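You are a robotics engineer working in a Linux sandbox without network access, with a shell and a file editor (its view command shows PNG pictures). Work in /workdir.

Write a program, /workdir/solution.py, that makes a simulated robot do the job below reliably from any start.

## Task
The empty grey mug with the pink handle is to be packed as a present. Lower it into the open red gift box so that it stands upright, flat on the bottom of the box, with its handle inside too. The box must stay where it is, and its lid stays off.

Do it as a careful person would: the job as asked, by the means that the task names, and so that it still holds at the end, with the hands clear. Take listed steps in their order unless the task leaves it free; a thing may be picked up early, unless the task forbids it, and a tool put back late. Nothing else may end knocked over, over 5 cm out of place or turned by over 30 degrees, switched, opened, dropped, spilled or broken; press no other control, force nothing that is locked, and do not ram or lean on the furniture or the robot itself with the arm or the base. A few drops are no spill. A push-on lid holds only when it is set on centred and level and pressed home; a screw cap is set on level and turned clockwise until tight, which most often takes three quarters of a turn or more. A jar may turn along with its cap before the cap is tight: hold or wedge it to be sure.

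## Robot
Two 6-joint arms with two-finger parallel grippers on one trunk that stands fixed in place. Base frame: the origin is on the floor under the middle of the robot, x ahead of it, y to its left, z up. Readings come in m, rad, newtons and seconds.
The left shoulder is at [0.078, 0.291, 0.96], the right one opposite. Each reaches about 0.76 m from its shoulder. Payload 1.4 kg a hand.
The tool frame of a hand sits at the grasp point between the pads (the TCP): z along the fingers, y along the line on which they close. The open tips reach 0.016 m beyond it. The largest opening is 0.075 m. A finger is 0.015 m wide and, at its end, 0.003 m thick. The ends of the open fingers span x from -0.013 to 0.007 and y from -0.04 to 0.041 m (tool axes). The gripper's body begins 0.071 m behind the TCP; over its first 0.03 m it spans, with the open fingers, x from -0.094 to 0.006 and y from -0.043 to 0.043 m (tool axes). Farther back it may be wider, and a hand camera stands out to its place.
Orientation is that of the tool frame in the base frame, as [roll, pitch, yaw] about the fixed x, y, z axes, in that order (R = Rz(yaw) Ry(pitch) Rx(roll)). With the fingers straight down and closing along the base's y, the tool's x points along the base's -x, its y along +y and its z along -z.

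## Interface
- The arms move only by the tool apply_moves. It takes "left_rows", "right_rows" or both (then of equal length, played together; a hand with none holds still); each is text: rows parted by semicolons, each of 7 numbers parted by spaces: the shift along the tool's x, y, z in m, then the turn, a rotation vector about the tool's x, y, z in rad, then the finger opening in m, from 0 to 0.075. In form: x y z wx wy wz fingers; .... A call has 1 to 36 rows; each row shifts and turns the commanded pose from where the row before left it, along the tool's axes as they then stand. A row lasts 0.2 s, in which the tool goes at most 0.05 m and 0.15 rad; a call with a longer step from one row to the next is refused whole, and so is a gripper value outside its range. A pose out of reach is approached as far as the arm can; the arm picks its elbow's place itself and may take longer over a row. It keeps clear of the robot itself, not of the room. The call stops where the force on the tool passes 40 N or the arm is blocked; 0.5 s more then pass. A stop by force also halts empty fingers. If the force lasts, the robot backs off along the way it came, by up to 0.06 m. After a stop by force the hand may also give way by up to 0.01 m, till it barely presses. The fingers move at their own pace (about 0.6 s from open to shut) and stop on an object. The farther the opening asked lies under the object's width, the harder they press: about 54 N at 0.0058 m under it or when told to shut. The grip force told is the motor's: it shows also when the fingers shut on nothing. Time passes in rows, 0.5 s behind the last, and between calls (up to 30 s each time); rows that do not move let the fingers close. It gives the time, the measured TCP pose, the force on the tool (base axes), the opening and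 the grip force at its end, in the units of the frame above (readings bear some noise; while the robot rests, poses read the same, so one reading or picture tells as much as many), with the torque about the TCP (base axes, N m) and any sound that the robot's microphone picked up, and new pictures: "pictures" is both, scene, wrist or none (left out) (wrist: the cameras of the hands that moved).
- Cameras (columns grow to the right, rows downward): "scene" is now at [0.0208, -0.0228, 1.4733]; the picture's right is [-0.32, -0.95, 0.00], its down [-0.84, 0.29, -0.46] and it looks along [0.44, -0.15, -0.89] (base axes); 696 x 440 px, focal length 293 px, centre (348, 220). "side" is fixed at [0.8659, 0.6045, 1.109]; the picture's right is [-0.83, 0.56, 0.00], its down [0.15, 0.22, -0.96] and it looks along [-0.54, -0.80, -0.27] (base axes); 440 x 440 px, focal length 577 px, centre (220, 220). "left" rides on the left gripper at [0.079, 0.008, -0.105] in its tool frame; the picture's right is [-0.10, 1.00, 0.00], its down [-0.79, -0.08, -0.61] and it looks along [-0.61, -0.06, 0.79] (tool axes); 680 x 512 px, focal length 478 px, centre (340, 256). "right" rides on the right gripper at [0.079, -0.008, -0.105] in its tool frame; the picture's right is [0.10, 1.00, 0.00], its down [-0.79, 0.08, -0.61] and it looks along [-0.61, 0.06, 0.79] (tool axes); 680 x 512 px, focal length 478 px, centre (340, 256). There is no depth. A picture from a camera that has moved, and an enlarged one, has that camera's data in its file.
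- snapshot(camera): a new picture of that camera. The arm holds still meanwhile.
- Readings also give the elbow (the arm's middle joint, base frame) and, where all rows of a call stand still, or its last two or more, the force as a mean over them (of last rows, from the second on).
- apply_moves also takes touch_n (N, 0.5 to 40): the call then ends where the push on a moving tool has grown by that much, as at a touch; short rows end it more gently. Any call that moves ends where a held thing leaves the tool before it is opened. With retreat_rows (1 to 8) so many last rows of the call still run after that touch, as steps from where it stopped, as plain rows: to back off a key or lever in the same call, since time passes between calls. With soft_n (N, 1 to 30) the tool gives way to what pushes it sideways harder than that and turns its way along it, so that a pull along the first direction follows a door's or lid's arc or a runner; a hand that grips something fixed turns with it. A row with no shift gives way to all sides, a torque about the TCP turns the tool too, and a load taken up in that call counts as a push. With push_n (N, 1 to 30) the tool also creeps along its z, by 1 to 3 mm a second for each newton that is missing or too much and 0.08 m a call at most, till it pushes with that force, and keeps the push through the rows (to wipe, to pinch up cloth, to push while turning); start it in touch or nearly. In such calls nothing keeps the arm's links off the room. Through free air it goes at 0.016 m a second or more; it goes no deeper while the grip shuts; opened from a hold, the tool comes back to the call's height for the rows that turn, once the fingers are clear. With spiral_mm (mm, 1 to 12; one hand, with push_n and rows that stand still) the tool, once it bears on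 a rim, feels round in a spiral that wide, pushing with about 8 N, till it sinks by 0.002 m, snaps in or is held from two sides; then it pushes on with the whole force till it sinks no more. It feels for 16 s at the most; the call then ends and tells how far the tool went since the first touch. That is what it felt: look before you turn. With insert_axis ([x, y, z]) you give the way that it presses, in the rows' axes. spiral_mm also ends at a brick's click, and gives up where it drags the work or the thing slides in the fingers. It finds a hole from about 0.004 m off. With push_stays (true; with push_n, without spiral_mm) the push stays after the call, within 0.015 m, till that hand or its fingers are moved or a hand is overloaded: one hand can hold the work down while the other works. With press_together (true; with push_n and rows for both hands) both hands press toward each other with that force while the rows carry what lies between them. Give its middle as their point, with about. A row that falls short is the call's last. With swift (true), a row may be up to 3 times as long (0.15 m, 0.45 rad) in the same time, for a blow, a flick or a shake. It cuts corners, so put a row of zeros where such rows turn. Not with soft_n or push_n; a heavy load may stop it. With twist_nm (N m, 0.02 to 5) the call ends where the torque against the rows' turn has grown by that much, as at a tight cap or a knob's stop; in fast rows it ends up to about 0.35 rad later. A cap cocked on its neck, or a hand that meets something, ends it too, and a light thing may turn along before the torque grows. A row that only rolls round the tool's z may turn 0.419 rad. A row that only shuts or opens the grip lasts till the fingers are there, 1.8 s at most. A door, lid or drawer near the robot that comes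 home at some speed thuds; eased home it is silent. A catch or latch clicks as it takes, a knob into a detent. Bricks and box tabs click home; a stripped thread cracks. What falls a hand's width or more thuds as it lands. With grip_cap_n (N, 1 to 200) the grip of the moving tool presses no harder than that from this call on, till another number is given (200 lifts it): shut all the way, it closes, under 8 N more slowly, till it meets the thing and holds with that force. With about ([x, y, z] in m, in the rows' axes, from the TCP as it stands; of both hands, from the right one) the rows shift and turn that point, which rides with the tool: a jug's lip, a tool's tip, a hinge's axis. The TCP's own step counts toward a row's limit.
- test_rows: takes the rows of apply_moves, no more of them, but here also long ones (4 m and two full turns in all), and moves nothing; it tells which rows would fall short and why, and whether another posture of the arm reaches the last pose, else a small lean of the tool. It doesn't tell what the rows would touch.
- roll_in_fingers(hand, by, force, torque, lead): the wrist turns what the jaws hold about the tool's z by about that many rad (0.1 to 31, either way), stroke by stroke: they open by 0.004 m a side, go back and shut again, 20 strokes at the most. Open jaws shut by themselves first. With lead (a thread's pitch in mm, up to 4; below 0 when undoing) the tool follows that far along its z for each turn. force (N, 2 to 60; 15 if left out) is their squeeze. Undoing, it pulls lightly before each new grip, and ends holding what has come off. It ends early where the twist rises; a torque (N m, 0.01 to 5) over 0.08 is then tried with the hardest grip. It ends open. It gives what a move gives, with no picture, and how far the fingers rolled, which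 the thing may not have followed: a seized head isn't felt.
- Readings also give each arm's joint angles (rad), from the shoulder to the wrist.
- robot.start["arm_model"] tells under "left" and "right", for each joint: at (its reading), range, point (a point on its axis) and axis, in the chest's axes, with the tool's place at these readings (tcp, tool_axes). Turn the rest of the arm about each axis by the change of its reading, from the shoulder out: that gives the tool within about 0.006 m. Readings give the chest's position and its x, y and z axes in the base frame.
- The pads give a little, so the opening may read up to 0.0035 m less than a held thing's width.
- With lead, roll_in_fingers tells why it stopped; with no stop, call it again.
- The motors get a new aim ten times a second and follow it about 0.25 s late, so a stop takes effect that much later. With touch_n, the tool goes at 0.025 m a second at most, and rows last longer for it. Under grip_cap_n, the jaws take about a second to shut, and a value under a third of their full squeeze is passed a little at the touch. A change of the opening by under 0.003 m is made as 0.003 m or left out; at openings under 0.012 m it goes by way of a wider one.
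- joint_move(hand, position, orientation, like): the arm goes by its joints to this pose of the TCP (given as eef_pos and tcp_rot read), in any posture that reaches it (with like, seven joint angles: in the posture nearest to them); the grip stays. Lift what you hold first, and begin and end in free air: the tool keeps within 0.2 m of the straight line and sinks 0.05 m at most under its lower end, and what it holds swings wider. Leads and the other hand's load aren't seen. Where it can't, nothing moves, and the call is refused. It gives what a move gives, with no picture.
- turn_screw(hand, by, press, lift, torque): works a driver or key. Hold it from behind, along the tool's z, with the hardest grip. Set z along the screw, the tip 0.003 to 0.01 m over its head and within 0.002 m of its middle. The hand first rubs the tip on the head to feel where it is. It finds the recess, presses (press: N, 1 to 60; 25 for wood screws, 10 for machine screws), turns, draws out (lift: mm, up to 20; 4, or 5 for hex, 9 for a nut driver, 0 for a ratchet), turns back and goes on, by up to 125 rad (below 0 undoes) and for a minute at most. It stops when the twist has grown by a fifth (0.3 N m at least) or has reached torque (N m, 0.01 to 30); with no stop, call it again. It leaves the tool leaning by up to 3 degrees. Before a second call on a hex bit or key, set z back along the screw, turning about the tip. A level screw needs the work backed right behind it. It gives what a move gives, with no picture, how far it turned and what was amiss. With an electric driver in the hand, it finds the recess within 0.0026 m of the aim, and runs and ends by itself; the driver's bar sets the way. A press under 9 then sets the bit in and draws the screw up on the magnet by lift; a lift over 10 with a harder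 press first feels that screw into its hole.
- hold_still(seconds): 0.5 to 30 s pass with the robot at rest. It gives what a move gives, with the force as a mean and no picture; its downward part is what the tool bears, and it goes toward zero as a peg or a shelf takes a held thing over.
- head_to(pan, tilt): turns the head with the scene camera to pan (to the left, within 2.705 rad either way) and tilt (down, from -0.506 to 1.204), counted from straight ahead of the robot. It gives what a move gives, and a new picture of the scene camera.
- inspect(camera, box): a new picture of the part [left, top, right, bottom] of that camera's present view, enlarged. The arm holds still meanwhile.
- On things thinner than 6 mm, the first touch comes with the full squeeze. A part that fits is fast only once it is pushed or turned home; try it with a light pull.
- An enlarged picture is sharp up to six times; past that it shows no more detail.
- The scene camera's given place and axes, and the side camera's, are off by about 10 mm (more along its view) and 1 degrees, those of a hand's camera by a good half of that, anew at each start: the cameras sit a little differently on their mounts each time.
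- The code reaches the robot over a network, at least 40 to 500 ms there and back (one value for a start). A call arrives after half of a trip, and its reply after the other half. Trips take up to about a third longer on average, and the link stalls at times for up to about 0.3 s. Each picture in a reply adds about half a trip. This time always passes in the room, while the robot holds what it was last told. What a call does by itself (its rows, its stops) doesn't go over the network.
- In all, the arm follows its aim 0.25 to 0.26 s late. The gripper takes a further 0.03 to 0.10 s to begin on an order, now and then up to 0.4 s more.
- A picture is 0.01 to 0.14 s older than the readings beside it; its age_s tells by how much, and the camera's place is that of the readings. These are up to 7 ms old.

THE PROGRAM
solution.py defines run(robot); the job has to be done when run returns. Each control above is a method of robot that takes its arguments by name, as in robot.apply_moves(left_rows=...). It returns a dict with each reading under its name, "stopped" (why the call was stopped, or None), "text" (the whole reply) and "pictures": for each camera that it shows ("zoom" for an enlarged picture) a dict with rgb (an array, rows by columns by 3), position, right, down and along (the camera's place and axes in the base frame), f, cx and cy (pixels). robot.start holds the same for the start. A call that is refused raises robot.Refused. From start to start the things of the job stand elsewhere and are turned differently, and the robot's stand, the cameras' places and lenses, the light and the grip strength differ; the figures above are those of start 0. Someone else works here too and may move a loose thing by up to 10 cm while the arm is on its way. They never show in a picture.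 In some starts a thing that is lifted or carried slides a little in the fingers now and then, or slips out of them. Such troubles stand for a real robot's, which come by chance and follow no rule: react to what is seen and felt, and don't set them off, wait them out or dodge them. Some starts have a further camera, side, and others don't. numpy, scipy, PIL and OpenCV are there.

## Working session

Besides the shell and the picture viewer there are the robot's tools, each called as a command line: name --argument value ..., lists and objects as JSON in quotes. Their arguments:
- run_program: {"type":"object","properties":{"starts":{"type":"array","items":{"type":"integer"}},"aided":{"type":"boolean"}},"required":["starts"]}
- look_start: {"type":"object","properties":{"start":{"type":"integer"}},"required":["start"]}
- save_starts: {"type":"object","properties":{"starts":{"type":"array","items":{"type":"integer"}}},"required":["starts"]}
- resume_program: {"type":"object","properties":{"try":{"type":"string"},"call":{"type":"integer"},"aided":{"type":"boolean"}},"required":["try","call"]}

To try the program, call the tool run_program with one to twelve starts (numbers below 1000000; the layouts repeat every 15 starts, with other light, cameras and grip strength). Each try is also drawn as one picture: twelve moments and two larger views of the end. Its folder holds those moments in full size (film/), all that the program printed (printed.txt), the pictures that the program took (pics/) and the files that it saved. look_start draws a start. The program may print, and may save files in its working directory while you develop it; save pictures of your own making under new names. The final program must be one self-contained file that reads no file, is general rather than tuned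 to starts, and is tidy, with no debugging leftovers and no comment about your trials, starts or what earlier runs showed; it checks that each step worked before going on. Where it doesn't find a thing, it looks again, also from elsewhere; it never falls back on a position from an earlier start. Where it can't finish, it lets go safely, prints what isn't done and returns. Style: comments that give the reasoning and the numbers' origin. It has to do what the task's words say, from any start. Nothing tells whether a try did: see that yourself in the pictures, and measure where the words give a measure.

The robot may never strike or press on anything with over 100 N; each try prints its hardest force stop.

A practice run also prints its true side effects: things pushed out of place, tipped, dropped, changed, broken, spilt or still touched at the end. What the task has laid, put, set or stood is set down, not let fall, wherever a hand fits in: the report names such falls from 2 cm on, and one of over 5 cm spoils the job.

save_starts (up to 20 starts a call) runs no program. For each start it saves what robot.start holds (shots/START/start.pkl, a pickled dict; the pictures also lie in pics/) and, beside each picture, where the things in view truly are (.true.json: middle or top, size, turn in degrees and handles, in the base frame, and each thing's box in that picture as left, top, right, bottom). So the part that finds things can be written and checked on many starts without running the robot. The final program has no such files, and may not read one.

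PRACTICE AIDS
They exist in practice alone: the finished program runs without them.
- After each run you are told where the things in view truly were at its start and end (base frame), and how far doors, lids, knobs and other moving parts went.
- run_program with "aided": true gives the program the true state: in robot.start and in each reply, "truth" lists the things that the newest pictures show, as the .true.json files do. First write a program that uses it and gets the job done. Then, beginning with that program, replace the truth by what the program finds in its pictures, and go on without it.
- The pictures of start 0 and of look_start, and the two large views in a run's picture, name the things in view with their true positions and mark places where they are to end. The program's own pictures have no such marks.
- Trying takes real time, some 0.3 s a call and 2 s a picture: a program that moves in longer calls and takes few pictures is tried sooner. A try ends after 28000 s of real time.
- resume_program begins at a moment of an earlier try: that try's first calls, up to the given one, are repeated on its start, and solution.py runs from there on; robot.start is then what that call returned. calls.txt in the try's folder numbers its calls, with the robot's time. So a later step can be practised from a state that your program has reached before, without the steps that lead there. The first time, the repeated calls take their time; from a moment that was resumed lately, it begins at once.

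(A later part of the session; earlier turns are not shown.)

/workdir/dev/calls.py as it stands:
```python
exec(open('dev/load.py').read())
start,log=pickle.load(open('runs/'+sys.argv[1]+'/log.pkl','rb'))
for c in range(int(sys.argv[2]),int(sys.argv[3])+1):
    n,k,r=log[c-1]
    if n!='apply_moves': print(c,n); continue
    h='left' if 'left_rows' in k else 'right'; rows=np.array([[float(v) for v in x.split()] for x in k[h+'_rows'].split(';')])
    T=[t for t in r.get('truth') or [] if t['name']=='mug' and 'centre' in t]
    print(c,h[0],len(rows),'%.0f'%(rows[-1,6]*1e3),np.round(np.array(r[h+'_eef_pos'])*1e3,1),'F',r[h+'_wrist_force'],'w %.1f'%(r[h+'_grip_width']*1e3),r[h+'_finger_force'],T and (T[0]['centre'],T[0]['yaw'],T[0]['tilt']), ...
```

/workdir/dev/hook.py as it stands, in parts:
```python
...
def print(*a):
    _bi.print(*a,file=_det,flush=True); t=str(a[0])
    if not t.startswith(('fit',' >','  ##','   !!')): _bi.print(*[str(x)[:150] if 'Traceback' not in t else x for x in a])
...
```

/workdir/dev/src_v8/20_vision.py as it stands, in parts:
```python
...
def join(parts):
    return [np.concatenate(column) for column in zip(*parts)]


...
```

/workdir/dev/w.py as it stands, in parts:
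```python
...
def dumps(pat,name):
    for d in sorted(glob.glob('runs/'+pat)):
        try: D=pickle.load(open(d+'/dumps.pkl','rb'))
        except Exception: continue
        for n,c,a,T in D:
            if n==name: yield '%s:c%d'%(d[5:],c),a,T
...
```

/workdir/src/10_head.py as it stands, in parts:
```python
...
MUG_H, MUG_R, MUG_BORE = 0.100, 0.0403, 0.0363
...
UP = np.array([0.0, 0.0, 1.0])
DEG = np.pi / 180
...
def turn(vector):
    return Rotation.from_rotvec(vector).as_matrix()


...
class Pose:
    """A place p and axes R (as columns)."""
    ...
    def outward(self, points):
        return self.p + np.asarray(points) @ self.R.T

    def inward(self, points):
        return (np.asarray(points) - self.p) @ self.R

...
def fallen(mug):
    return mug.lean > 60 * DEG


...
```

```bash
cd /workdir && for s in 300 308 310; do echo == $s; grep -v '^fit mount' runs/040_start$s/detail.txt | cut -c1-210 | grep -v 'find_box\|find_mug\|survey |' ; done
```

```text
== 300
 > survey packed False
 > plan cost 8.2 left side -1 tilt 56 swing -24 handle -140 play 13.1
fit005 c11 locate_hand | 0.98/109 | cam[14.0, -2.0, 1.0] [1.7, 1.2, 2.4]
fit006 c13 locate_hand | 1.00/101 | cam[45.0, 15.0, 0.0] [0.1, -0.1, -9.7]
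 > approach c13 t18 mug [660.0, 174.0, 795.0] inbox [267.2, 65.2, 44.9] yaw 118 lean 3.6 w 45.1 Fz 0.5 spare 119 
 > rise at [-15.0, -15.0] to box 235 -> 216 gap 110/69 room 114/147 spare 129 -> gap 90/55 room 129/144 spare 137
 > pinch c19 t26 mug [633.0, 142.0, 750.0] inbox [224.8, 67.5, 0.6] yaw 129 lean 0.0 w 8.6 Fz 2.1 spare 171 off [21.0, 29.7, -136.9] 
 > lift c20 t29 mug [638.0, 139.0, 773.0] inbox [225.6, 61.7, 23.0] yaw 129 lean 1.1 w 8.3 Fz -5.2 spare 165 
 > carry c21 t30 mug [625.0, 125.0, 782.0] inbox [206.8, 64.1, 31.9] yaw 127 lean 1.1 w 8.3 Fz -2.5 spare 173 off [6.8, -1.4, 6.3] 
 > carry c24 t36 mug [568.0, -77.0, 898.0] inbox [12.0, -14.3, 148.1] yaw 133 lean 2.8 w 8.3 Fz -5.0 spare 72 off [7.0, -0.3, 15.9] 
fit007 c26 post_watcher | 0.99/122 | cam[-10.0, 14.0, 7.0] [-2.5, 0.7, -0.2]
fit008 c28 post_watcher | 1.00/117 | cam[0.0, 2.0, 0.0] [-0.0, 0.1, 0.3]
fit009 c30 watch | 0.89/75 1.00/117 p[549.8, -77.7, 749.7] y52 l0.0 d[0.5, -0.0, -0.0] | 0.07/28 0.43/96 p[583.2, -88.8, 906.2] y-175 l6.6 d[15.3, -11.5, 8.1] | cam[-0.0, 0.0, 0.0] [-0.0, -0.0, -0.1]
  ## watch trouble: I can't see the mug in the hand
Starting over: I can't see the mug in the hand.
 > carry c33 t54 mug [612.0, 126.0, 899.0] inbox [199.2, 74.3, 148.8] yaw 128 lean 2.1 w 8.3 Fz -4.4 spare 124 off [-6.0, -1.1, -10.1] 
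 > steer c45 t68 mug [618.0, 127.0, 770.0] inbox [204.0, 69.6, 20.1] yaw 127 lean 0.2 w 8.3 Fz -0.3 spare 174 off [0.7, -0.2, -0.5] 
 > let_go c54 t80 mug [611.0, 130.0, 786.0] inbox [202.5, 78.1, 36.2] yaw 127 lean 2.8 w 20.2 Fz -2.7 spare 165 
 > survey packed False
 > plan cost 3.9 left side -1 tilt 48 swing -16 handle -140 play 12.9
fit014 c64 locate_hand | 0.94/113 | cam[-50.0, 30.0, -2.0] [1.3, -1.4, -1.0]
fit015 c66 locate_hand | 0.84/106 | cam[-21.0, -28.0, 1.0] [0.2, 0.4, 6.9]
 > approach c66 t98 mug [535.0, 152.0, 796.0] inbox [174.5, 150.7, 46.5] yaw 139 lean 4.2 w 44.5 Fz 0.4 spare 136 
Starting over: held like this, the mug doesn't go into the box.
 > survey packed False
 > plan cost 9.3 left side -1 tilt 60 swing -16 handle -140 play 12.8
fit020 c76 locate_hand | 1.00/105 | cam[1.0, -1.0, 0.0] [-0.5, 0.4, 0.0]
fit021 c78 locate_hand | 0.89/102 | cam[-3.0, -1.0, -0.0] [0.1, -0.1, 0.6]
 > approach c78 t116 mug [548.0, 167.0, 798.0] inbox [194.0, 150.0, 48.1] yaw 133 lean 3.7 w 44.5 Fz 0.9 spare 177 
 > rise at [30.0, 0.0] to box 210 -> 214 gap 70/33 room 112/91 spare 141 -> gap 76/48 room 123/124 spare 115
 > pinch c83 t123 mug [562.0, 132.0, 750.0] inbox [174.5, 117.3, 0.7] yaw 133 lean 0.0 w 8.3 Fz 3.0 spare 181 off [17.8, 31.8, -136.1] 
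 > lift c84 t125 mug [557.0, 132.0, 759.0] inbox [172.0, 120.6, 9.1] yaw 133 lean 0.9 w 8.0 Fz -7.3 spare 179 
 > carry c86 t127 mug [595.0, 128.0, 795.0] inbox [192.1, 88.3, 45.0] yaw 134 lean 1.2 w 8.0 Fz -2.6 spare 146 off [3.8, -3.7, 19.2] 
 > carry c89 t133 mug [564.0, -71.0, 903.0] inbox [15.0, -8.0, 152.9] yaw 133 lean 2.1 w 8.0 Fz -3.4 spare 42 off [3.7, 6.4, 20.7] 
fit022 c91 post_watcher | 1.00/122 | cam[-1.0, -2.0, 0.0] [-0.0, -0.1, -0.3]
fit023 c93 post_watcher | 1.00/119 | cam[0.0, 0.0, -0.0] [0.0, 0.1, 0.1]
fit024 c95 watch | 1.00/92 1.00/119 p[548.5, -77.9, 749.6] y52 l0.0 d[0.1, -0.1, 0.0] | 0.64/36 0.90/97 p[569.5, -71.5, 895.4] y-176 l3.1 d[5.7, -0.3, -7.0] | cam[-0.0, -0.0, 0.0] [0.0, 0.0, -0.1]
 > watch c95 t140 mug [569.0, -71.0, 895.0] inbox [17.9, -12.7, 145.8] yaw 131 lean 3.1 w 7.7 Fz -3.4 spare 42 
 > steer c101 t148 mug [559.0, -75.0, 864.0] inbox [8.4, -6.3, 114.6] yaw 136 lean 0.6 w 7.7 Fz -6.9 spare 35 off [-1.5, 0.8, -5.6] 
fit025 c103 watch | 1.00/78 0.99/102 p[548.3, -77.9, 749.6] y53 l0.0 d[-0.2, 0.0, -0.0] | 0.62/34 0.86/120 p[559.1, -75.9, 864.2] y-172 l1.0 d[0.5, -0.8, 0.0] | cam[0.0, 0.0, 1.0] [-0.2, 0.1, -0.0]
 > watch c103 t148 mug [559.0, -76.0, 864.0] inbox [8.1, -7.4, 114.6] yaw 135 lean 1.0 w 7.7 Fz -6.9 spare 35 
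 > steer c105 t151 mug [559.0, -76.0, 851.0] inbox [8.0, -7.8, 101.8] yaw 136 lean 0.1 w 7.7 Fz -2.0 spare 40 off [-0.5, -0.3, -0.4] 
fit026 c107 watch | 1.00/71 0.98/102 p[548.3, -77.9, 749.6] y52 l0.0 d[0.0, 0.0, -0.0] | 0.58/31 0.88/119 p[559.4, -75.7, 851.2] y-172 l0.6 d[0.0, 0.5, -0.3] | cam[0.0, 1.0, 1.0] [-0.2, 0.0, -0.0]
 > watch c107 t151 mug [559.0, -76.0, 851.0] inbox [8.4, -7.5, 101.5] yaw 135 lean 0.6 w 7.7 Fz -2.0 spare 40 
 > steer c112 t158 mug [560.0, -76.0, 813.0] inbox [8.1, -7.9, 62.9] yaw 136 lean 0.3 w 7.7 Fz -0.2 spare 49 off [-0.3, -0.3, -1.1] 
fit027 c114 watch | 1.00/55 0.97/102 p[548.4, -77.9, 749.6] y52 l0.0 d[0.0, 0.0, -0.0] | 0.57/30 0.84/108 p[558.1, -77.9, 814.1] y-172 l0.3 d[-1.4, -1.6, 1.5] | cam[-0.0, 1.0, 1.0] [-0.2, 0.1, -0.0]
 > watch c114 t158 mug [558.0, -78.0, 814.0] inbox [5.9, -7.7, 64.5] yaw 136 lean 0.3 w 7.7 Fz -0.2 spare 49 
 > steer c119 t164 mug [560.0, -75.0, 774.0] inbox [9.2, -7.9, 24.8] yaw 136 lean 0.3 w 7.7 Fz -1.9 spare 58 off [0.3, 0.4, -1.2] 
fit028 c121 watch | 1.00/38 0.94/94 p[548.4, -77.7, 749.6] y52 l0.0 d[0.0, 0.1, 0.0] | 0.20/10 0.97/75 p[561.2, -74.6, 774.3] y-174 l0.2 d[1.0, 0.8, -0.2] | cam[-0.0, 1.0, 1.0] [-0.1, 0.0, 0.0]
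 > watch c121 t164 mug [561.0, -75.0, 774.0] inbox [10.3, -8.3, 24.6] yaw 134 lean 0.2 w 7.7 Fz -1.9 spare 58 
 > let_go c132 t178 mug [559.0, -72.0, 788.0] inbox [11.0, -4.9, 38.4] yaw 136 lean 1.8 w 19.8 Fz -2.3 spare 46 
 > survey packed True
Done: the mug stands in the box, handle inside, and the hands are clear.
calls 138 cpu 14
== 308
 > survey packed False
 > plan cost 6.2 left side 1 tilt 52 swing -32 handle 120 play 13.1
fit005 c11 locate_hand | 0.96/112 | cam[-12.0, 6.0, 3.0] [-2.8, -3.2, -2.7]
fit006 c13 locate_hand | 0.89/110 | cam[-13.0, -6.0, -1.0] [-0.5, 0.5, 3.2]
 > approach c13 t19 mug [496.0, 60.0, 794.0] inbox [82.2, 141.4, 44.5] yaw 27 lean 3.9 w 45.0 Fz 0.1 spare 84 
 > rise at [-45.0, 30.0] to box 163 -> 191 gap 24/55 room 147/137 spare 23 -> gap 57/59 room 102/138 spare 70
 > pinch c22 t28 mug [544.0, 58.0, 751.0] inbox [119.9, 110.8, 1.0] yaw 25 lean 0.0 w 8.6 Fz 0.3 spare 62 off [-32.1, -17.1, -137.6] 
 > lift c23 t30 mug [545.0, 62.0, 771.0] inbox [122.7, 113.8, 21.7] yaw 25 lean 0.9 w 7.4 Fz -5.1 spare 59 
 > carry c25 t32 mug [503.0, 87.0, 779.0] inbox [103.7, 158.4, 29.6] yaw 26 lean 0.3 w 7.4 Fz -4.4 spare 106 off [3.6, -1.3, 3.6] 
 > carry c28 t38 mug [507.0, -108.0, 892.0] inbox [-8.3, -0.3, 142.6] yaw 45 lean 1.2 w 7.4 Fz -3.8 spare 10 off [-5.1, 6.5, 10.4] 
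fit007 c30 post_watcher | 0.97/109 | cam[-7.0, 7.0, 8.0] [-3.6, 0.2, 3.1]
fit008 c32 post_watcher | 0.98/118 | cam[0.0, 2.0, -1.0] [0.1, -0.1, 0.1]
fit009 c34 watch | 0.98/103 1.00/112 p[514.2, -102.5, 749.5] y36 l0.0 d[0.5, -0.1, 0.0] | 0.89/129 0.93/67 p[504.8, -119.8, 892.7] y82 l4.0 d[-3.8, -10.8, -2.9] | cam[1.0, -1.0, -0.0] [0.1, 0.2, 0.0]
 > watch c34 t45 mug [505.0, -120.0, 893.0] inbox [-17.9, -8.4, 143.2] yaw 45 lean 4.0 w 7.4 Fz 0.5 spare 10 
Starting over: held like this, the mug doesn't go into the box.
 > carry c38 t56 mug [500.0, 83.0, 894.0] inbox [98.8, 157.9, 144.3] yaw 27 lean 1.5 w 7.4 Fz -6.9 spare 58 off [0.9, -4.7, -9.0] 
 > steer c51 t71 mug [499.0, 89.0, 769.0] inbox [101.3, 162.8, 19.6] yaw 26 lean 0.1 w 7.2 Fz -1.0 spare 99 off [0.0, 0.6, -1.4] 
 > let_go c60 t81 mug [498.0, 87.0, 791.0] inbox [98.9, 162.2, 41.5] yaw 25 lean 0.9 w 20.3 Fz -2.5 spare 91 
 > survey packed False
 > plan cost 5.7 right side 1 tilt 48 swing -8 handle 30 play 13.4
fit014 c70 locate_hand | 0.94/133 | cam[-1.0, -9.0, -6.0] [-0.5, -3.1, -2.1]
fit015 c72 locate_hand | 0.97/118 | cam[-6.0, 7.0, -1.0] [-0.1, 0.1, -2.1]
 > approach c72 t100 mug [494.0, 59.0, 795.0] inbox [79.5, 142.7, 45.3] yaw 24 lean 4.3 w 45.0 Fz -0.9 spare 65 
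 > rise at [0.0, -15.0] to box 193 -> 178 gap 52/92 room 114/93 spare 27 -> gap 40/80 room 114/96 spare 35
 > pinch c77 t106 mug [512.0, 90.0, 751.0] inbox [112.3, 156.7, 1.0] yaw 26 lean 0.0 w 8.4 Fz 2.6 spare 70 off [18.0, -31.6, -138.2] 
 > lift c78 t108 mug [506.0, 88.0, 755.0] inbox [106.9, 158.4, 5.7] yaw 26 lean 1.5 w 8.2 Fz -6.1 spare 66 
 > carry c80 t109 mug [510.0, 82.0, 780.0] inbox [106.7, 151.6, 30.2] yaw 26 lean 0.7 w 8.2 Fz -3.9 spare 71 off [-1.5, 7.5, 4.2] 
 > carry c83 t115 mug [514.0, -110.0, 885.0] inbox [-5.2, -5.4, 135.3] yaw 43 lean 1.8 w 8.2 Fz -2.9 spare 123 off [0.7, 4.2, 3.1] 
fit016 c85 post_watcher | 0.97/115 | cam[7.0, 1.0, 4.0] [0.7, -0.8, 0.9]
fit017 c87 post_watcher | 0.97/116 | cam[1.0, -0.0, 0.0] [0.2, -0.0, -0.1]
fit018 c89 watch | 0.97/103 0.97/113 p[514.8, -103.0, 749.5] y36 l0.0 d[0.1, -0.0, 0.0] | 0.81/59 0.71/96 p[509.2, -107.6, 881.4] y77 l4.2 d[-4.2, 3.2, -3.3] | cam[1.0, 0.0, 0.0] [0.0, 0.1, -0.1]
 > watch c89 t122 mug [509.0, -108.0, 881.0] inbox [-7.2, -0.4, 131.8] yaw 41 lean 4.2 w 8.2 Fz -2.8 spare 124 
 > steer c93 t128 mug [512.0, -115.0, 870.0] inbox [-9.4, -8.4, 120.9] yaw 43 lean 0.3 w 8.2 Fz -3.1 spare 129 off [0.6, -0.9, 0.7] 
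fit019 c95 watch | 0.98/104 0.97/107 p[514.8, -103.0, 749.5] y36 l0.0 d[0.0, 0.0, 0.0] | 0.84/49 0.71/130 p[512.1, -117.3, 871.1] y79 l0.6 d[-0.1, -2.0, 0.8] | cam[1.0, 1.0, -0.0] [-0.2, 0.0, -0.2]
 > watch c95 t128 mug [512.0, -117.0, 871.0] inbox [-10.7, -9.9, 121.6] yaw 42 lean 0.6 w 8.2 Fz -3.1 spare 129 
 > steer c97 t131 mug [512.0, -114.0, 852.0] inbox [-8.8, -7.5, 102.1] yaw 43 lean 0.1 w 8.2 Fz -0.7 spare 139 off [0.5, 0.1, -0.1] 
fit020 c99 watch | 0.98/102 0.97/105 p[514.8, -103.0, 749.5] y36 l0.0 d[-0.0, 0.0, 0.0] | 0.73/49 0.75/130 p[511.5, -114.4, 851.5] y79 l0.1 d[-0.6, -0.1, -0.1] | cam[1.0, 0.0, -0.0] [-0.1, 0.0, -0.3]
 > watch c99 t131 mug [512.0, -114.0, 852.0] inbox [-9.4, -7.3, 102.0] yaw 42 lean 0.1 w 8.2 Fz -0.7 spare 139 
 > steer c103 t137 mug [512.0, -114.0, 814.0] inbox [-8.9, -7.3, 64.1] yaw 43 lean 0.0 w 8.2 Fz -0.8 spare 156 off [0.2, 0.2, 0.1] 
fit021 c105 watch | 0.96/94 0.99/105 p[514.6, -102.9, 749.5] y36 l0.0 d[-0.2, 0.0, -0.0] | 0.89/47 0.67/122 p[512.6, -113.5, 813.9] y80 l0.6 d[0.7, 0.7, 0.3] | cam[1.0, 0.0, 0.0] [-0.1, 0.0, -0.2]
 > watch c105 t137 mug [513.0, -113.0, 814.0] inbox [-7.9, -7.3, 64.4] yaw 43 lean 0.6 w 8.2 Fz -0.8 spare 156 
 > steer c109 t142 mug [511.0, -114.0, 774.0] inbox [-9.8, -6.7, 24.7] yaw 43 lean 0.4 w 8.2 Fz -1.0 spare 167 off [-0.8, 0.2, -1.3] 
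fit022 c111 watch | 1.00/69 0.99/101 p[514.4, -102.8, 749.5] y36 l0.0 d[-0.1, 0.1, -0.0] | 0.76/33 0.90/87 p[509.1, -112.7, 774.6] y78 l1.0 d[-1.6, 1.4, 0.4] | cam[1.0, -0.0, 1.0] [0.1, 0.0, -0.3]
 > watch c111 t142 mug [509.0, -113.0, 775.0] inbox [-10.2, -4.8, 25.1] yaw 42 lean 1.0 w 8.2 Fz -1.0 spare 167 
 > let_go c121 t155 mug [507.0, -116.0, 793.0] inbox [-14.4, -6.3, 43.8] yaw 43 lean 1.3 w 20.1 Fz -2.7 spare 160 
 > survey packed True
Done: the mug stands in the box, handle inside, and the hands are clear.
calls 127 cpu 11
== 310
 > survey packed False
 > staging cost 19.1 left tilt 48 to [585.6, 94.3, 750.0] -82
fit005 c11 locate_hand | 0.95/136 | cam[-9.0, 3.0, 2.0] [-0.4, 1.0, 0.4]
fit006 c13 locate_hand | 0.94/119 | cam[-3.0, -9.0, -0.0] [-0.1, 0.1, 2.2]
 > approach c13 t30 mug [626.0, 50.0, 794.0] inbox [103.1, 176.3, 44.8] yaw -97 lean 3.8 w 45.0 Fz -2.4 spare 28 
 > pinch c21 t42 mug [661.0, 79.0, 751.0] inbox [147.8, 168.6, 1.2] yaw -99 lean 0.0 w 7.6 Fz 1.1 spare 35 off [-7.1, -35.7, -138.2] 
 > lift c22 t45 mug [657.0, 83.0, 759.0] inbox [148.1, 173.7, 9.8] yaw -99 lean 1.5 w 7.6 Fz -4.6 spare 31 
 > carry c24 t49 mug [593.0, 92.0, 781.0] inbox [114.8, 228.4, 31.9] yaw -131 lean 1.7 w 6.5 Fz -4.5 spare 74 off [7.9, -2.2, 6.3] 
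 > let_go c39 t71 mug [582.0, 93.0, 790.0] inbox [108.4, 237.7, 40.5] yaw -132 lean 1.4 w 20.4 Fz -4.5 spare 66 
 > survey packed False
 > plan cost 18.2 right side -1 tilt 64 swing 4 handle -115 play 11.6
 > staging cost 17.8 left tilt 40 to [592.1, 55.9, 750.0] -78
fit011 c49 locate_hand | 0.96/111 | cam[-3.0, -5.0, -5.0] [-1.6, 2.6, -0.2]
fit012 c51 locate_hand | 0.97/105 | cam[-1.0, 0.0, -0.0] [-0.0, -0.0, -0.3]
 > approach c51 t101 mug [546.0, 81.0, 800.0] inbox [75.8, 259.4, 50.5] yaw -125 lean 7.8 w 45.0 Fz 0.3 spare 64 
 > rise at [0.0, -15.0] to box 252 -> 238 gap 97/57 room 87/117 spare 39 -> gap 89/48 room 87/115 spare 47
 > pinch c62 t117 mug [592.0, 86.0, 750.0] inbox [108.9, 226.8, 0.8] yaw -125 lean 0.0 w 9.2 Fz 0.5 spare 67 off [-26.7, 25.0, -135.3] 
 > lift c63 t120 mug [591.0, 84.0, 762.0] inbox [106.8, 226.2, 12.8] yaw -125 lean 0.8 w 9.0 Fz -5.0 spare 64 
 > carry c65 t122 mug [593.0, 73.0, 783.0] inbox [100.1, 218.0, 33.3] yaw -126 lean 0.4 w 9.0 Fz -4.0 spare 71 off [1.1, 2.6, 7.5] 
 > carry c68 t129 mug [698.0, -125.0, 904.0] inbox [14.5, 10.0, 154.6] yaw -136 lean 2.8 w 9.0 Fz -7.1 spare 25 off [2.5, 5.8, 22.4] 
fit013 c70 post_watcher | 0.82/124 | cam[3.0, -0.0, 6.0] [0.3, 0.5, -0.8]
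fit014 c72 post_watcher | 0.81/124 | cam[-1.0, -2.0, 2.0] [0.3, 0.3, 0.1]
fit015 c74 watch | 0.93/106 0.80/124 p[696.5, -143.0, 749.6] y50 l0.0 d[-0.2, -0.1, 0.0] | 0.95/130 0.87/76 p[701.7, -119.4, 903.6] y-84 l3.6 d[2.8, 7.2, -1.1] | cam[0.0, 2.0, -1.0] [-0.2, -0.2, -0.2]
 > watch c74 t137 mug [702.0, -119.0, 904.0] inbox [21.5, 11.2, 154.1] yaw -134 lean 3.6 w 9.0 Fz -5.6 spare 24 
 > steer c80 t146 mug [697.0, -131.0, 866.0] inbox [9.5, 6.7, 116.4] yaw -137 lean 0.1 w 6.7 Fz -3.6 spare 30 off [0.6, -0.2, -3.8] 
fit016 c82 watch | 0.85/103 0.91/108 p[696.5, -143.0, 749.6] y50 l0.0 d[-0.0, 0.0, 0.0] | 0.94/133 0.79/68 p[711.8, -124.1, 862.9] y-95 l7.2 d[14.4, 7.3, -3.0] | cam[-0.0, 2.0, -1.0] [-0.2, -0.2, -0.2]
 > watch c82 t146 mug [712.0, -124.0, 863.0] inbox [24.4, 0.3, 113.4] yaw -145 lean 7.2 w 6.7 Fz -3.6 spare 30 
 > steer c86 t154 mug [694.0, -130.0, 871.0] inbox [8.0, 10.5, 121.8] yaw -138 lean 0.8 w 6.7 Fz -2.9 spare 0 off [-3.3, 1.1, 1.6] 
fit017 c88 watch | 0.87/104 0.89/107 p[696.4, -143.0, 749.6] y50 l0.0 d[-0.0, 0.0, 0.0] | 0.94/149 0.87/68 p[684.7, -127.7, 872.4] y-88 l1.4 d[-8.9, 2.5, 1.0] | cam[0.0, 2.0, -2.0] [-0.3, -0.2, -0.2]
 > watch c88 t154 mug [685.0, -128.0, 872.0] inbox [4.2, 18.8, 122.8] yaw -138 lean 1.4 w 6.7 Fz -2.9 spare 0 
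 > steer c92 t159 mug [685.0, -128.0, 873.0] inbox [3.9, 18.5, 123.7] yaw -138 lean 1.4 w 6.7 Fz -2.8 spare 0 off [-12.1, 3.1, 3.5] 
fit018 c94 watch | 0.87/103 0.90/106 p[696.4, -143.0, 749.6] y50 l0.0 d[-0.0, -0.0, 0.0] | 0.91/140 0.84/67 p[684.0, -128.1, 870.7] y-88 l1.3 d[-0.7, 0.0, -2.6] | cam[-0.0, 2.0, -1.0] [-0.3, -0.2, -0.2]
 > watch c94 t159 mug [684.0, -128.0, 871.0] inbox [3.5, 19.1, 121.1] yaw -138 lean 1.3 w 6.7 Fz -2.8 spare 0 
 > steer c98 t165 mug [684.0, -130.0, 871.0] inbox [2.3, 17.9, 121.1] yaw -137 lean 1.3 w 6.7 Fz -3.5 spare 0 off [-12.6, 1.4, 0.9] 
fit019 c100 watch | 0.87/103 0.90/105 p[696.5, -143.0, 749.6] y50 l0.0 d[0.0, 0.0, 0.0] | 0.91/137 0.82/67 p[683.5, -129.6, 869.7] y-87 l1.2 d[-0.7, 0.2, -1.0] | cam[0.0, 2.0, -1.0] [-0.3, -0.2, -0.3]
 > watch c100 t165 mug [683.0, -130.0, 870.0] inbox [2.0, 18.5, 120.1] yaw -137 lean 1.2 w 6.7 Fz -3.5 spare 0 
Starting over: the mug won't stay centred over the box.
  ## carry trouble: the arm doesn't get the mug high enough
Starting over: the arm doesn't get the mug high enough.
 > carry c107 t181 mug [597.0, 66.0, 899.0] inbox [96.8, 210.8, 149.8] yaw -126 lean 2.4 w 6.7 Fz -4.1 spare 2 off [4.6, -4.4, 16.8] 
 > steer c122 t201 mug [592.0, 70.0, 769.0] inbox [96.1, 216.9, 18.9] yaw -126 lean 0.2 w 6.7 Fz -3.2 spare 36 off [-0.5, -1.0, -1.9] 
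 > let_go c133 t218 mug [586.0, 68.0, 781.0] inbox [91.0, 220.5, 31.0] yaw -126 lean 2.0 w 19.6 Fz -2.6 spare 31 
 > survey packed False
 > plan cost 21.2 right side -1 tilt 68 swing 4 handle -115 play 11.5
 > staging cost 20.9 left tilt 40 to [587.4, 52.9, 750.0] -79
fit024 c143 locate_hand | 1.00/105 | cam[5.0, -3.0, 7.0] [0.1, 0.0, -1.5]
fit025 c145 locate_hand | 0.97/105 | cam[4.0, -6.0, 1.0] [-0.0, 0.1, 1.5]
 > approach c145 t248 mug [551.0, 55.0, 801.0] inbox [59.8, 237.4, 51.9] yaw -124 lean 11.9 w 44.7 Fz -0.4 spare 64 
 > rise at [-15.0, 0.0] to box 230 -> 236 gap 78/38 room 99/127 spare 53 -> gap 89/49 room 84/112 spare 64
 > pinch c149 t256 mug [602.0, 68.0, 750.0] inbox [102.7, 205.6, 1.0] yaw -127 lean 0.0 w 8.3 Fz 1.6 spare 77 off [-27.1, 24.9, -134.4] 
 > lift c150 t258 mug [600.0, 65.0, 755.0] inbox [99.3, 205.7, 5.1] yaw -127 lean 1.0 w 7.3 Fz -4.3 spare 76 
 > carry c152 t261 mug [591.0, 65.0, 777.0] inbox [93.0, 212.4, 27.9] yaw -127 lean 0.3 w 5.8 Fz -4.8 spare 85 off [3.6, -3.1, 2.0] 
 > carry c155 t268 mug [697.0, -121.0, 903.0] inbox [17.5, 12.0, 153.3] yaw -136 lean 3.0 w 5.8 Fz -5.8 spare 38 off [2.7, 9.4, 21.1] 
fit026 c157 post_watcher | 0.81/124 | cam[-3.0, -5.0, 5.0] [0.6, 0.3, 0.5]
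fit027 c159 post_watcher | 0.80/124 | cam[2.0, 4.0, -5.0] [-0.7, -0.5, -0.9]
fit028 c161 watch | 0.96/108 0.78/124 p[695.1, -142.4, 749.5] y50 l0.0 d[-0.1, -0.1, 0.0] | 0.94/139 0.76/76 p[707.8, -104.8, 900.9] y-96 l6.1 d[10.3, 16.9, -2.2] | cam[0.0, 2.0, -1.0] [-0.2, -0.1, -0.1]
 > watch c161 t276 mug [708.0, -105.0, 901.0] inbox [37.0, 14.3, 151.4] yaw -146 lean 6.1 w 5.8 Fz -2.7 spare 37 
 > steer c167 t287 mug [696.0, -131.0, 866.0] inbox [8.8, 6.4, 116.9] yaw -139 lean 0.1 w 5.8 Fz -5.3 spare 27 off [-0.4, -0.9, -3.3] 
fit029 c169 watch | 0.92/104 0.91/106 p[695.0, -142.3, 749.5] y50 l0.0 d[-0.1, 0.1, 0.0] | 0.93/131 0.87/67 p[695.0, -128.6, 865.0] y-90 l0.5 d[-0.8, 2.9, -1.5] | cam[0.0, 2.0, -1.0] [-0.2, -0.1, -0.1]
 > watch c169 t287 mug [695.0, -129.0, 865.0] inbox [10.5, 8.8, 115.5] yaw -140 lean 0.5 w 5.8 Fz -5.3 spare 27 
 > steer c176 t297 mug [696.0, -130.0, 847.0] inbox [10.6, 7.2, 97.4] yaw -138 lean 0.2 w 5.8 Fz -0.4 spare 28 off [0.1, 0.9, -4.8] 
fit030 c178 watch | 0.85/103 0.90/105 p[695.0, -142.4, 749.5] y50 l0.0 d[0.0, -0.0, 0.0] | 0.94/129 0.83/66 p[695.1, -131.3, 844.8] y-88 l0.4 d[-1.2, -1.8, -2.1] | cam[1.0, 2.0, -1.0] [-0.1, -0.1, -0.1]
 > watch c178 t297 mug [695.0, -131.0, 845.0] inbox [8.5, 7.0, 95.3] yaw -138 lean 0.4 w 5.8 Fz -0.4 spare 28 
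 > steer c182 t303 mug [697.0, -130.0, 813.0] inbox [10.3, 6.2, 63.9] yaw -139 lean 0.2 w 5.8 Fz -1.8 spare 38 off [0.8, 0.0, -0.1] 
fit031 c184 watch | 0.96/97 0.91/107 p[694.8, -142.2, 749.5] y50 l0.0 d[-0.2, 0.2, 0.0] | 0.93/117 0.89/108 p[698.6, -130.9, 818.1] y-89 l0.7 d[1.7, -0.4, 4.7] | cam[1.0, 2.0, 0.0] [0.0, -0.1, -0.2]
 > watch c184 t303 mug [699.0, -131.0, 818.0] inbox [11.1, 4.3, 68.6] yaw -139 lean 0.7 w 5.8 Fz -1.8 spare 38 
 > steer c188 t310 mug [697.0, -130.0, 776.0] inbox [10.5, 6.5, 26.3] yaw -138 lean 0.2 w 5.8 Fz -0.8 spare 43 off [0.7, 0.3, 0.3] 
fit032 c190 watch | 0.99/98 0.91/106 p[694.7, -142.0, 749.5] y50 l0.0 d[-0.1, 0.2, 0.0] | 0.94/108 0.90/89 p[695.8, -129.6, 776.7] y-89 l0.0 d[-0.8, 0.4, 0.9] | cam[1.0, 2.0, -0.0] [0.1, -0.1, -0.2]
 > watch c190 t310 mug [696.0, -130.0, 777.0] inbox [10.1, 7.2, 27.2] yaw -138 lean 0.0 w 5.8 Fz -0.8 spare 43 
 > let_go c199 t324 mug [689.0, -128.0, 792.0] inbox [6.7, 13.5, 42.3] yaw -138 lean 2.1 w 19.8 Fz -1.6 spare 37 
 > survey packed True
Done: the mug stands in the box, handle inside, and the hands are clear.
calls 205 cpu 36
```

View /workdir/runs/040_start310/film.png

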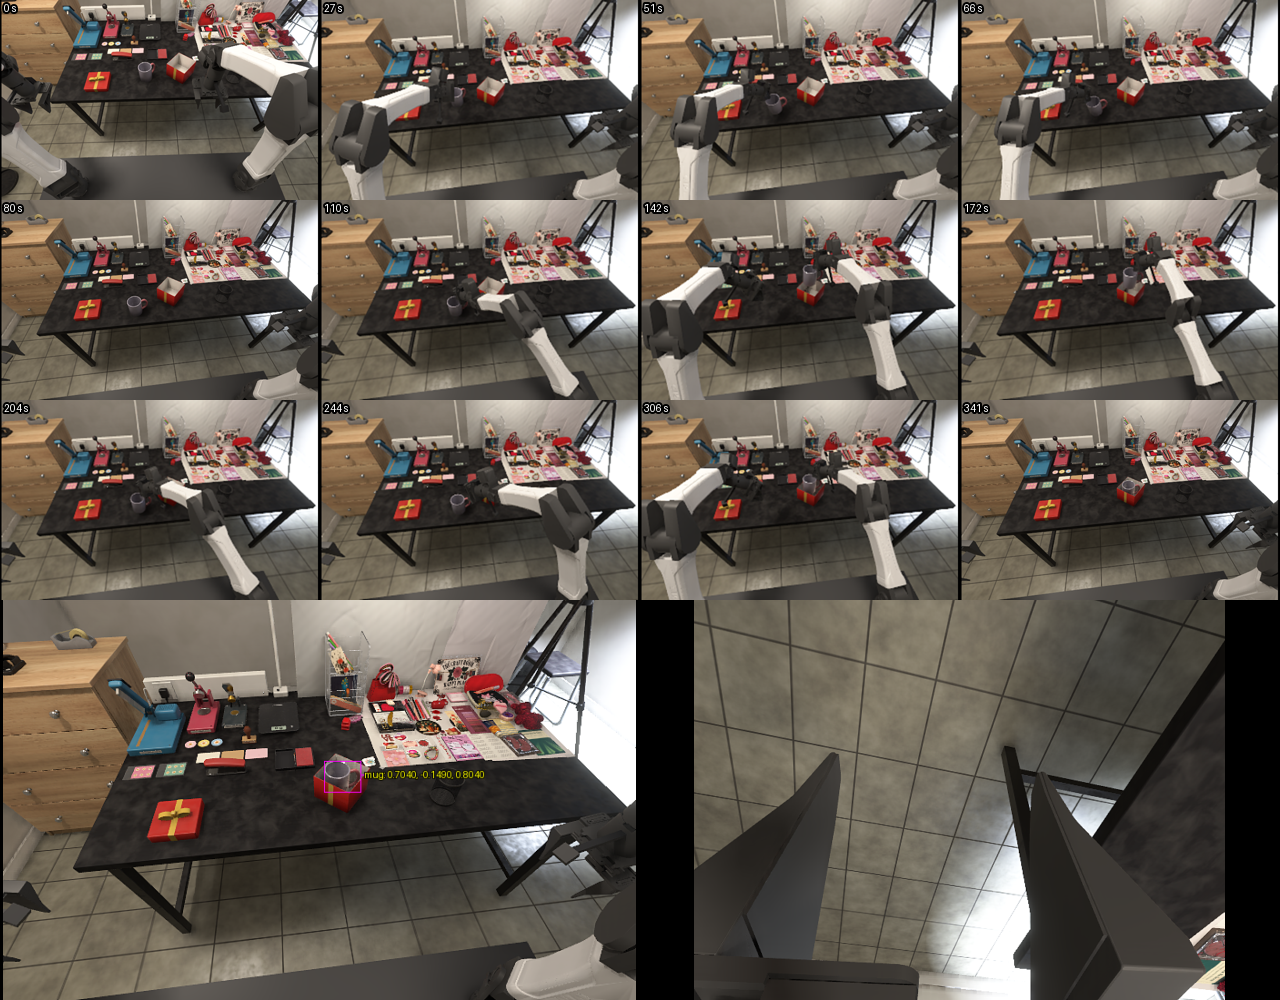

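```bash
cd /workdir && sed -n 178,206p src/50_job.py && ls runs/040_start300 | head -50 && grep 'survey |' runs/040_start300/detail.txt | cut -c1-200 && python3 dev/calls.py 040_start300 1 16
```

```text
        """Come near the mug for this grip, and find out where the hand really is.  Returns the
        hand's last two poses: over the mug and on it."""
        self.arm, self.held, self.astride = arm, held, astride
        arm.opening = OPEN if astride else APPROACH_OPENING
        stand_off, close_by, over, grasp = (astride_poses(self.mug, held) if astride
                                            else pinch_poses(self.mug, held, arm.mount))
        if fallen(self.mug):            # the wrist may have far to turn: do that high up
            arm.move(arm.poised(stand_off.p), stand_off.shifted(0.11 * UP))
        arm.move(stand_off.shifted(0.06 * UP), stand_off)
        picture = self.look_at_both(self.mug)
        self.check_unmoved(picture, "mug", self.mug, self.box)
        self.check_unmoved(picture, "box", self.box, self.mug)
        # The readings can be 35 mm and 7 degrees off, enough to lose the mug from the picture's edge.
        if not self.locate_hand(0.05, doubt(0.015, 4 * DEG)):
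            arm.move(stand_off.turned(14 * DEG * over.R[:, 1], stand_off.p))
            if not self.locate_hand(0.06, doubt(0.015, 5 * DEG)):
                arm.forget()
                raise Trouble("the hand's camera doesn't find the mug")
            arm.move(stand_off)
            self.locate_hand(0.03, doubt(0.008, 2 * DEG))
        # A round mug looks the same from all sides: the hand may still be turned about the
        # spot where it saw the mug.  That shows once it has moved.
        spot = arm.pose().inv() @ self.mug @ upright(MUG_H * UP, 0)
        arm.move(stand_off, close_by, step=0.02)
        if not self.locate_hand(0.02, [0.002] * 3 + [0.5 * DEG, 0.5 * DEG, 4 * DEG], arm.pose() @ spot):
            raise Trouble("the mug is no longer under the hand")
        if arm.spare_reach(over) < LEAST_SPARE:
            raise Trouble("the arm doesn't reach the mug for this grip")
        return over, grasp
calls.txt
detail.txt
dumps.pkl
film
film.png
fit001_find_box.jpg
fit002_find_mug.jpg
fit003_find_mug.jpg
fit004_survey.jpg
fit005_locate_hand.jpg
fit006_locate_hand.jpg
fit007_post_watcher.jpg
fit008_post_watcher.jpg
fit009_watch.jpg
fit010_find_box.jpg
fit011_find_mug.jpg
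fit012_find_mug.jpg
fit013_survey.jpg
fit014_locate_hand.jpg
fit015_locate_hand.jpg
fit016_find_box.jpg
fit017_find_mug.jpg
fit018_find_mug.jpg
fit019_survey.jpg
fit020_locate_hand.jpg
fit021_locate_hand.jpg
fit022_post_watcher.jpg
fit023_post_watcher.jpg
fit024_watch.jpg
fit025_watch.jpg
fit026_watch.jpg
fit027_watch.jpg
fit028_watch.jpg
fit029_find_box.jpg
fit030_find_mug.jpg
fit031_survey.jpg
log.pkl
pics
printed.txt
solution.py
fit004 c7 survey | 1.00/140 p[549.3, -77.7, 749.7] y52 l0.0 d[-4.2, 4.0, -0.3] | 0.88/242 p[632.8, 141.7, 750.3] y-179 l0.0 d[-1.5, 3.8, 0.3] | cam[0.0, -0.0, 3.0] [0.3, 0.3, -0.0]
fit013 c60 survey | 1.00/151 p[548.3, -78.1, 749.6] y53 l0.0 d[-5.3, 3.5, -0.4] | 0.87/268 p[561.4, 131.7, 750.4] y-175 l0.0 d[-2.4, 3.6, 0.4] | cam[0.0, -0.0, 3.0] [0.3, 0.4, -0.0]
fit019 c72 survey | 1.00/151 p[548.4, -77.9, 749.6] y52 l0.0 d[-5.1, 3.8, -0.4] | 0.84/277 p[561.6, 132.0, 750.4] y-175 l0.0 d[-2.3, 3.8, 0.4] | cam[0.0, -0.0, 3.0] [0.3, 0.4, -0.0]
fit031 c138 survey | 1.00/124 p[548.4, -75.8, 750.0] y52 l0.0 d[-4.9, 5.7, -0.0] | 0.96/160 p[557.4, -72.4, 759.3] y-169 l1.0 d[-5.0, 5.6, 5.3] | cam[0.0, -0.0, 3.0] [0.5, 0.4, -0.0]
1 l 14 75 [227.2 447.6 998.1] F [-2.8, -4.7, -3.3] w 74.9 0.1 [] 
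2 snapshot
3 r 14 75 [ 230.4 -449.4 1001. ] F [-1.9, 3.0, -3.8] w 74.9 0.0 [] 
4 snapshot
5 head_to
6 inspect
7 inspect
8 inspect
9 l 24 45 [546.8 208.9 918.3] F [0.7, 0.8, 1.7] w 45.1 0.1 [] 
10 inspect
11 snapshot
12 l 7 45 [589.9 141.  891.5] F [-6.5, 1.5, 0.5] w 45.1 0.1 [] 
13 snapshot
14 l 7 45 [563.8 110.9 879.7] F [7.9, -1.3, -2.7] w 45.1 0.2 [] 
15 l 2 45 [563.  111.  891.5] F [5.2, -2.2, -1.1] w 45.1 0.1 [] 
16 l 5 45 [563.1 111.3 861.5] F [-0.5, 0.1, 2.5] w 45.1 0.0 [] 
```

View /workdir/runs/040_start300/film.png

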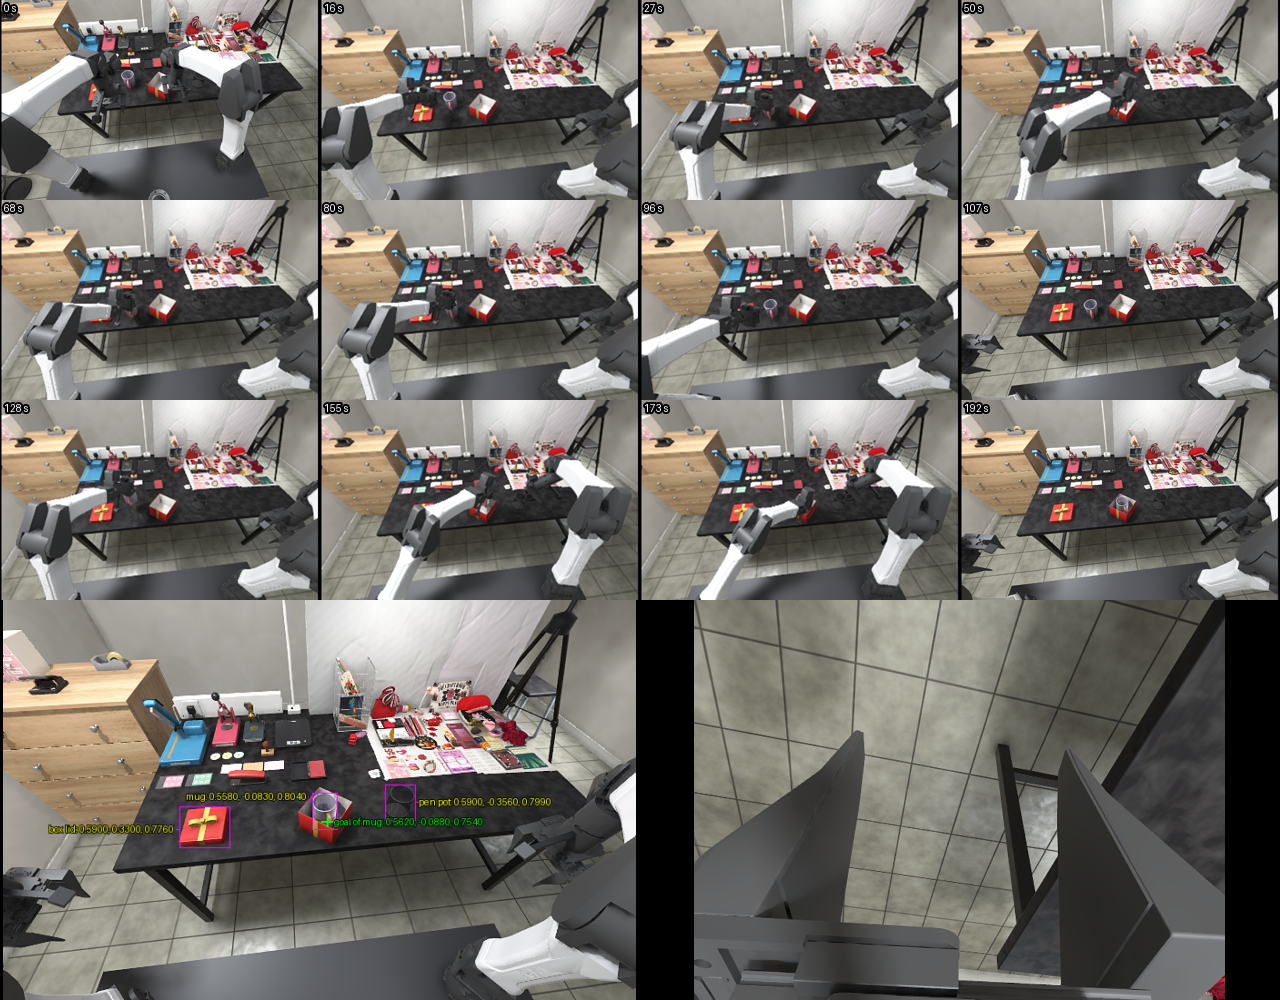

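```bash
cd /workdir && cat > dev/jump.py <<'E'
import sys,glob,pickle,re,numpy as np
sys.path.insert(0,'/workdir')
exec(''.join(open(f).read() for f in sorted(glob.glob('/workdir/src/*.py'))))
out=[]
for d in sorted(sum([glob.glob('/workdir/runs/'+p) for p in sys.argv[1:]],[])):
    try: D=pickle.load(open(d+'/dumps.pkl','rb')); L=open(d+'/detail.txt').read()
    except Exception: continue
    for name,c,a,_ in D:
        if name!='find_camera': continue
        m=re.search(r'fit\d+ c%d locate_hand \| ([\d.]+)/(\d+) \| cam(\[.*?\]) (\[.*?\])'%c,L)
        if not m or float(m[1])<0.72: continue
        cam=Pose(a[0][1],a[0][2]); mug=Pose(a[1][1],a[1][2])
        f=Pose(cam.p+np.array(eval(m[3]))/1e3,turn(np.array(eval(m[4]))*DEG)@cam.R)
        top=mug.outward(MUG_H*UP); j=cam.outward(f.inward(top))-top
        out.append((a[0][7] is not None,np.linalg.norm(j)*1e3,d[14:],c,np.round(j*1e3),m[4],m[1],fallen(mug)))
for second in (False,True):
    o=sorted([x for x in out if x[0]==second],key=lambda x:-x[1]); print('second' if second else 'first',len(o),np.percentile([x[1] for x in o],[50,90,95]).round())
    for x in o[:14]: print('  %.0f'%x[1],*x[2:])
E
python3 dev/jump.py '02[6-9]*' '03[0-2]*' '040*'
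```

```text
first 69 [11. 30. 35.]
  58 040_start300 64 [ 51. -28.  -0.] [1.3, -1.4, -1.0] 0.94 False
  38 030_start86 10 [ 34. -15.  11.] [-0.1, 2.6, -0.5] 0.92 False
  37 040_start306 49 [16. 26. 20.] [-2.4, 4.1, -1.3] 0.92 False
  36 029_start211 9 [ 29.   3. -20.] [3.4, -2.5, 1.8] 0.99 False
  33 030_start81 11 [ 20. -15.  23.] [-0.9, 5.8, 1.6] 0.99 False
  31 030_start85 59 [26. -1. 18.] [-1.5, 3.2, 1.9] 1.00 False
  31 030_start84 11 [11. 23. 17.] [-2.7, 2.7, -1.9] 0.93 False
  30 040_start306 10 [13. 11. 24.] [-0.9, 5.6, -1.4] 0.96 False
  29 030_start85 11 [ 27. -10.   1.] [-0.7, 0.7, 0.3] 0.99 False
  28 040_start308 11 [ 18.   4. -21.] [-2.8, -3.2, -2.7] 0.96 False
  27 032_start95 11 [ 12. -24.  -3.] [-0.9, -0.3, 3.2] 0.95 False
  26 030_start81 45 [15.  2. 21.] [-2.3, 4.0, 0.9] 0.96 False
  26 040_start309 11 [17. 11. 16.] [-2.7, 2.5, -0.0] 0.92 False
  26 032_start100 46 [10. 16. 18.] [-1.3, 2.5, -1.0] 0.99 False
second 60 [3. 6. 8.]
  29 040_start300 13 [-29.  -2.   0.] [0.1, -0.1, -9.7] 1.00 False
  18 040_start300 66 [14. 11.  0.] [0.2, 0.4, 6.9] 0.84 False
  13 026_start210 11 [ 4.  8. 10.] [-0.5, -1.5, 4.8] 0.92 False
  8 029_start211 11 [ 6. -3.  4.] [-0.1, 0.0, -2.9] 0.95 False
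  6 040_start306 51 [-4.  5.  2.] [0.1, -0.1, 2.9] 0.96 False
  6 030_start79 13 [3. 5. 1.] [-0.0, 0.2, 3.7] 0.92 False
  6 040_start304 25 [3. 5. 1.] [-0.1, 0.2, 3.1] 0.96 False
  6 040_start308 13 [6. 2. 1.] [-0.5, 0.5, 3.2] 0.89 False
  6 030_start85 13 [2. 5. 1.] [-0.0, -0.2, 2.7] 0.94 False
  6 030_start87 13 [-3.  5.  1.] [0.1, 0.0, 2.6] 0.93 False
  6 030_start80 13 [-2.  5.  1.] [-0.0, 0.1, 2.9] 0.96 False
  5 030_start85 61 [ 4. -4. -1.] [0.0, 0.1, -2.8] 0.97 False
  5 032_start95 94 [ 4. -4. -0.] [-0.0, -0.1, -3.3] 0.91 False
  5 032_start94 49 [ 4. -3.  0.] [-0.1, 0.1, -2.8] 0.92 False
```

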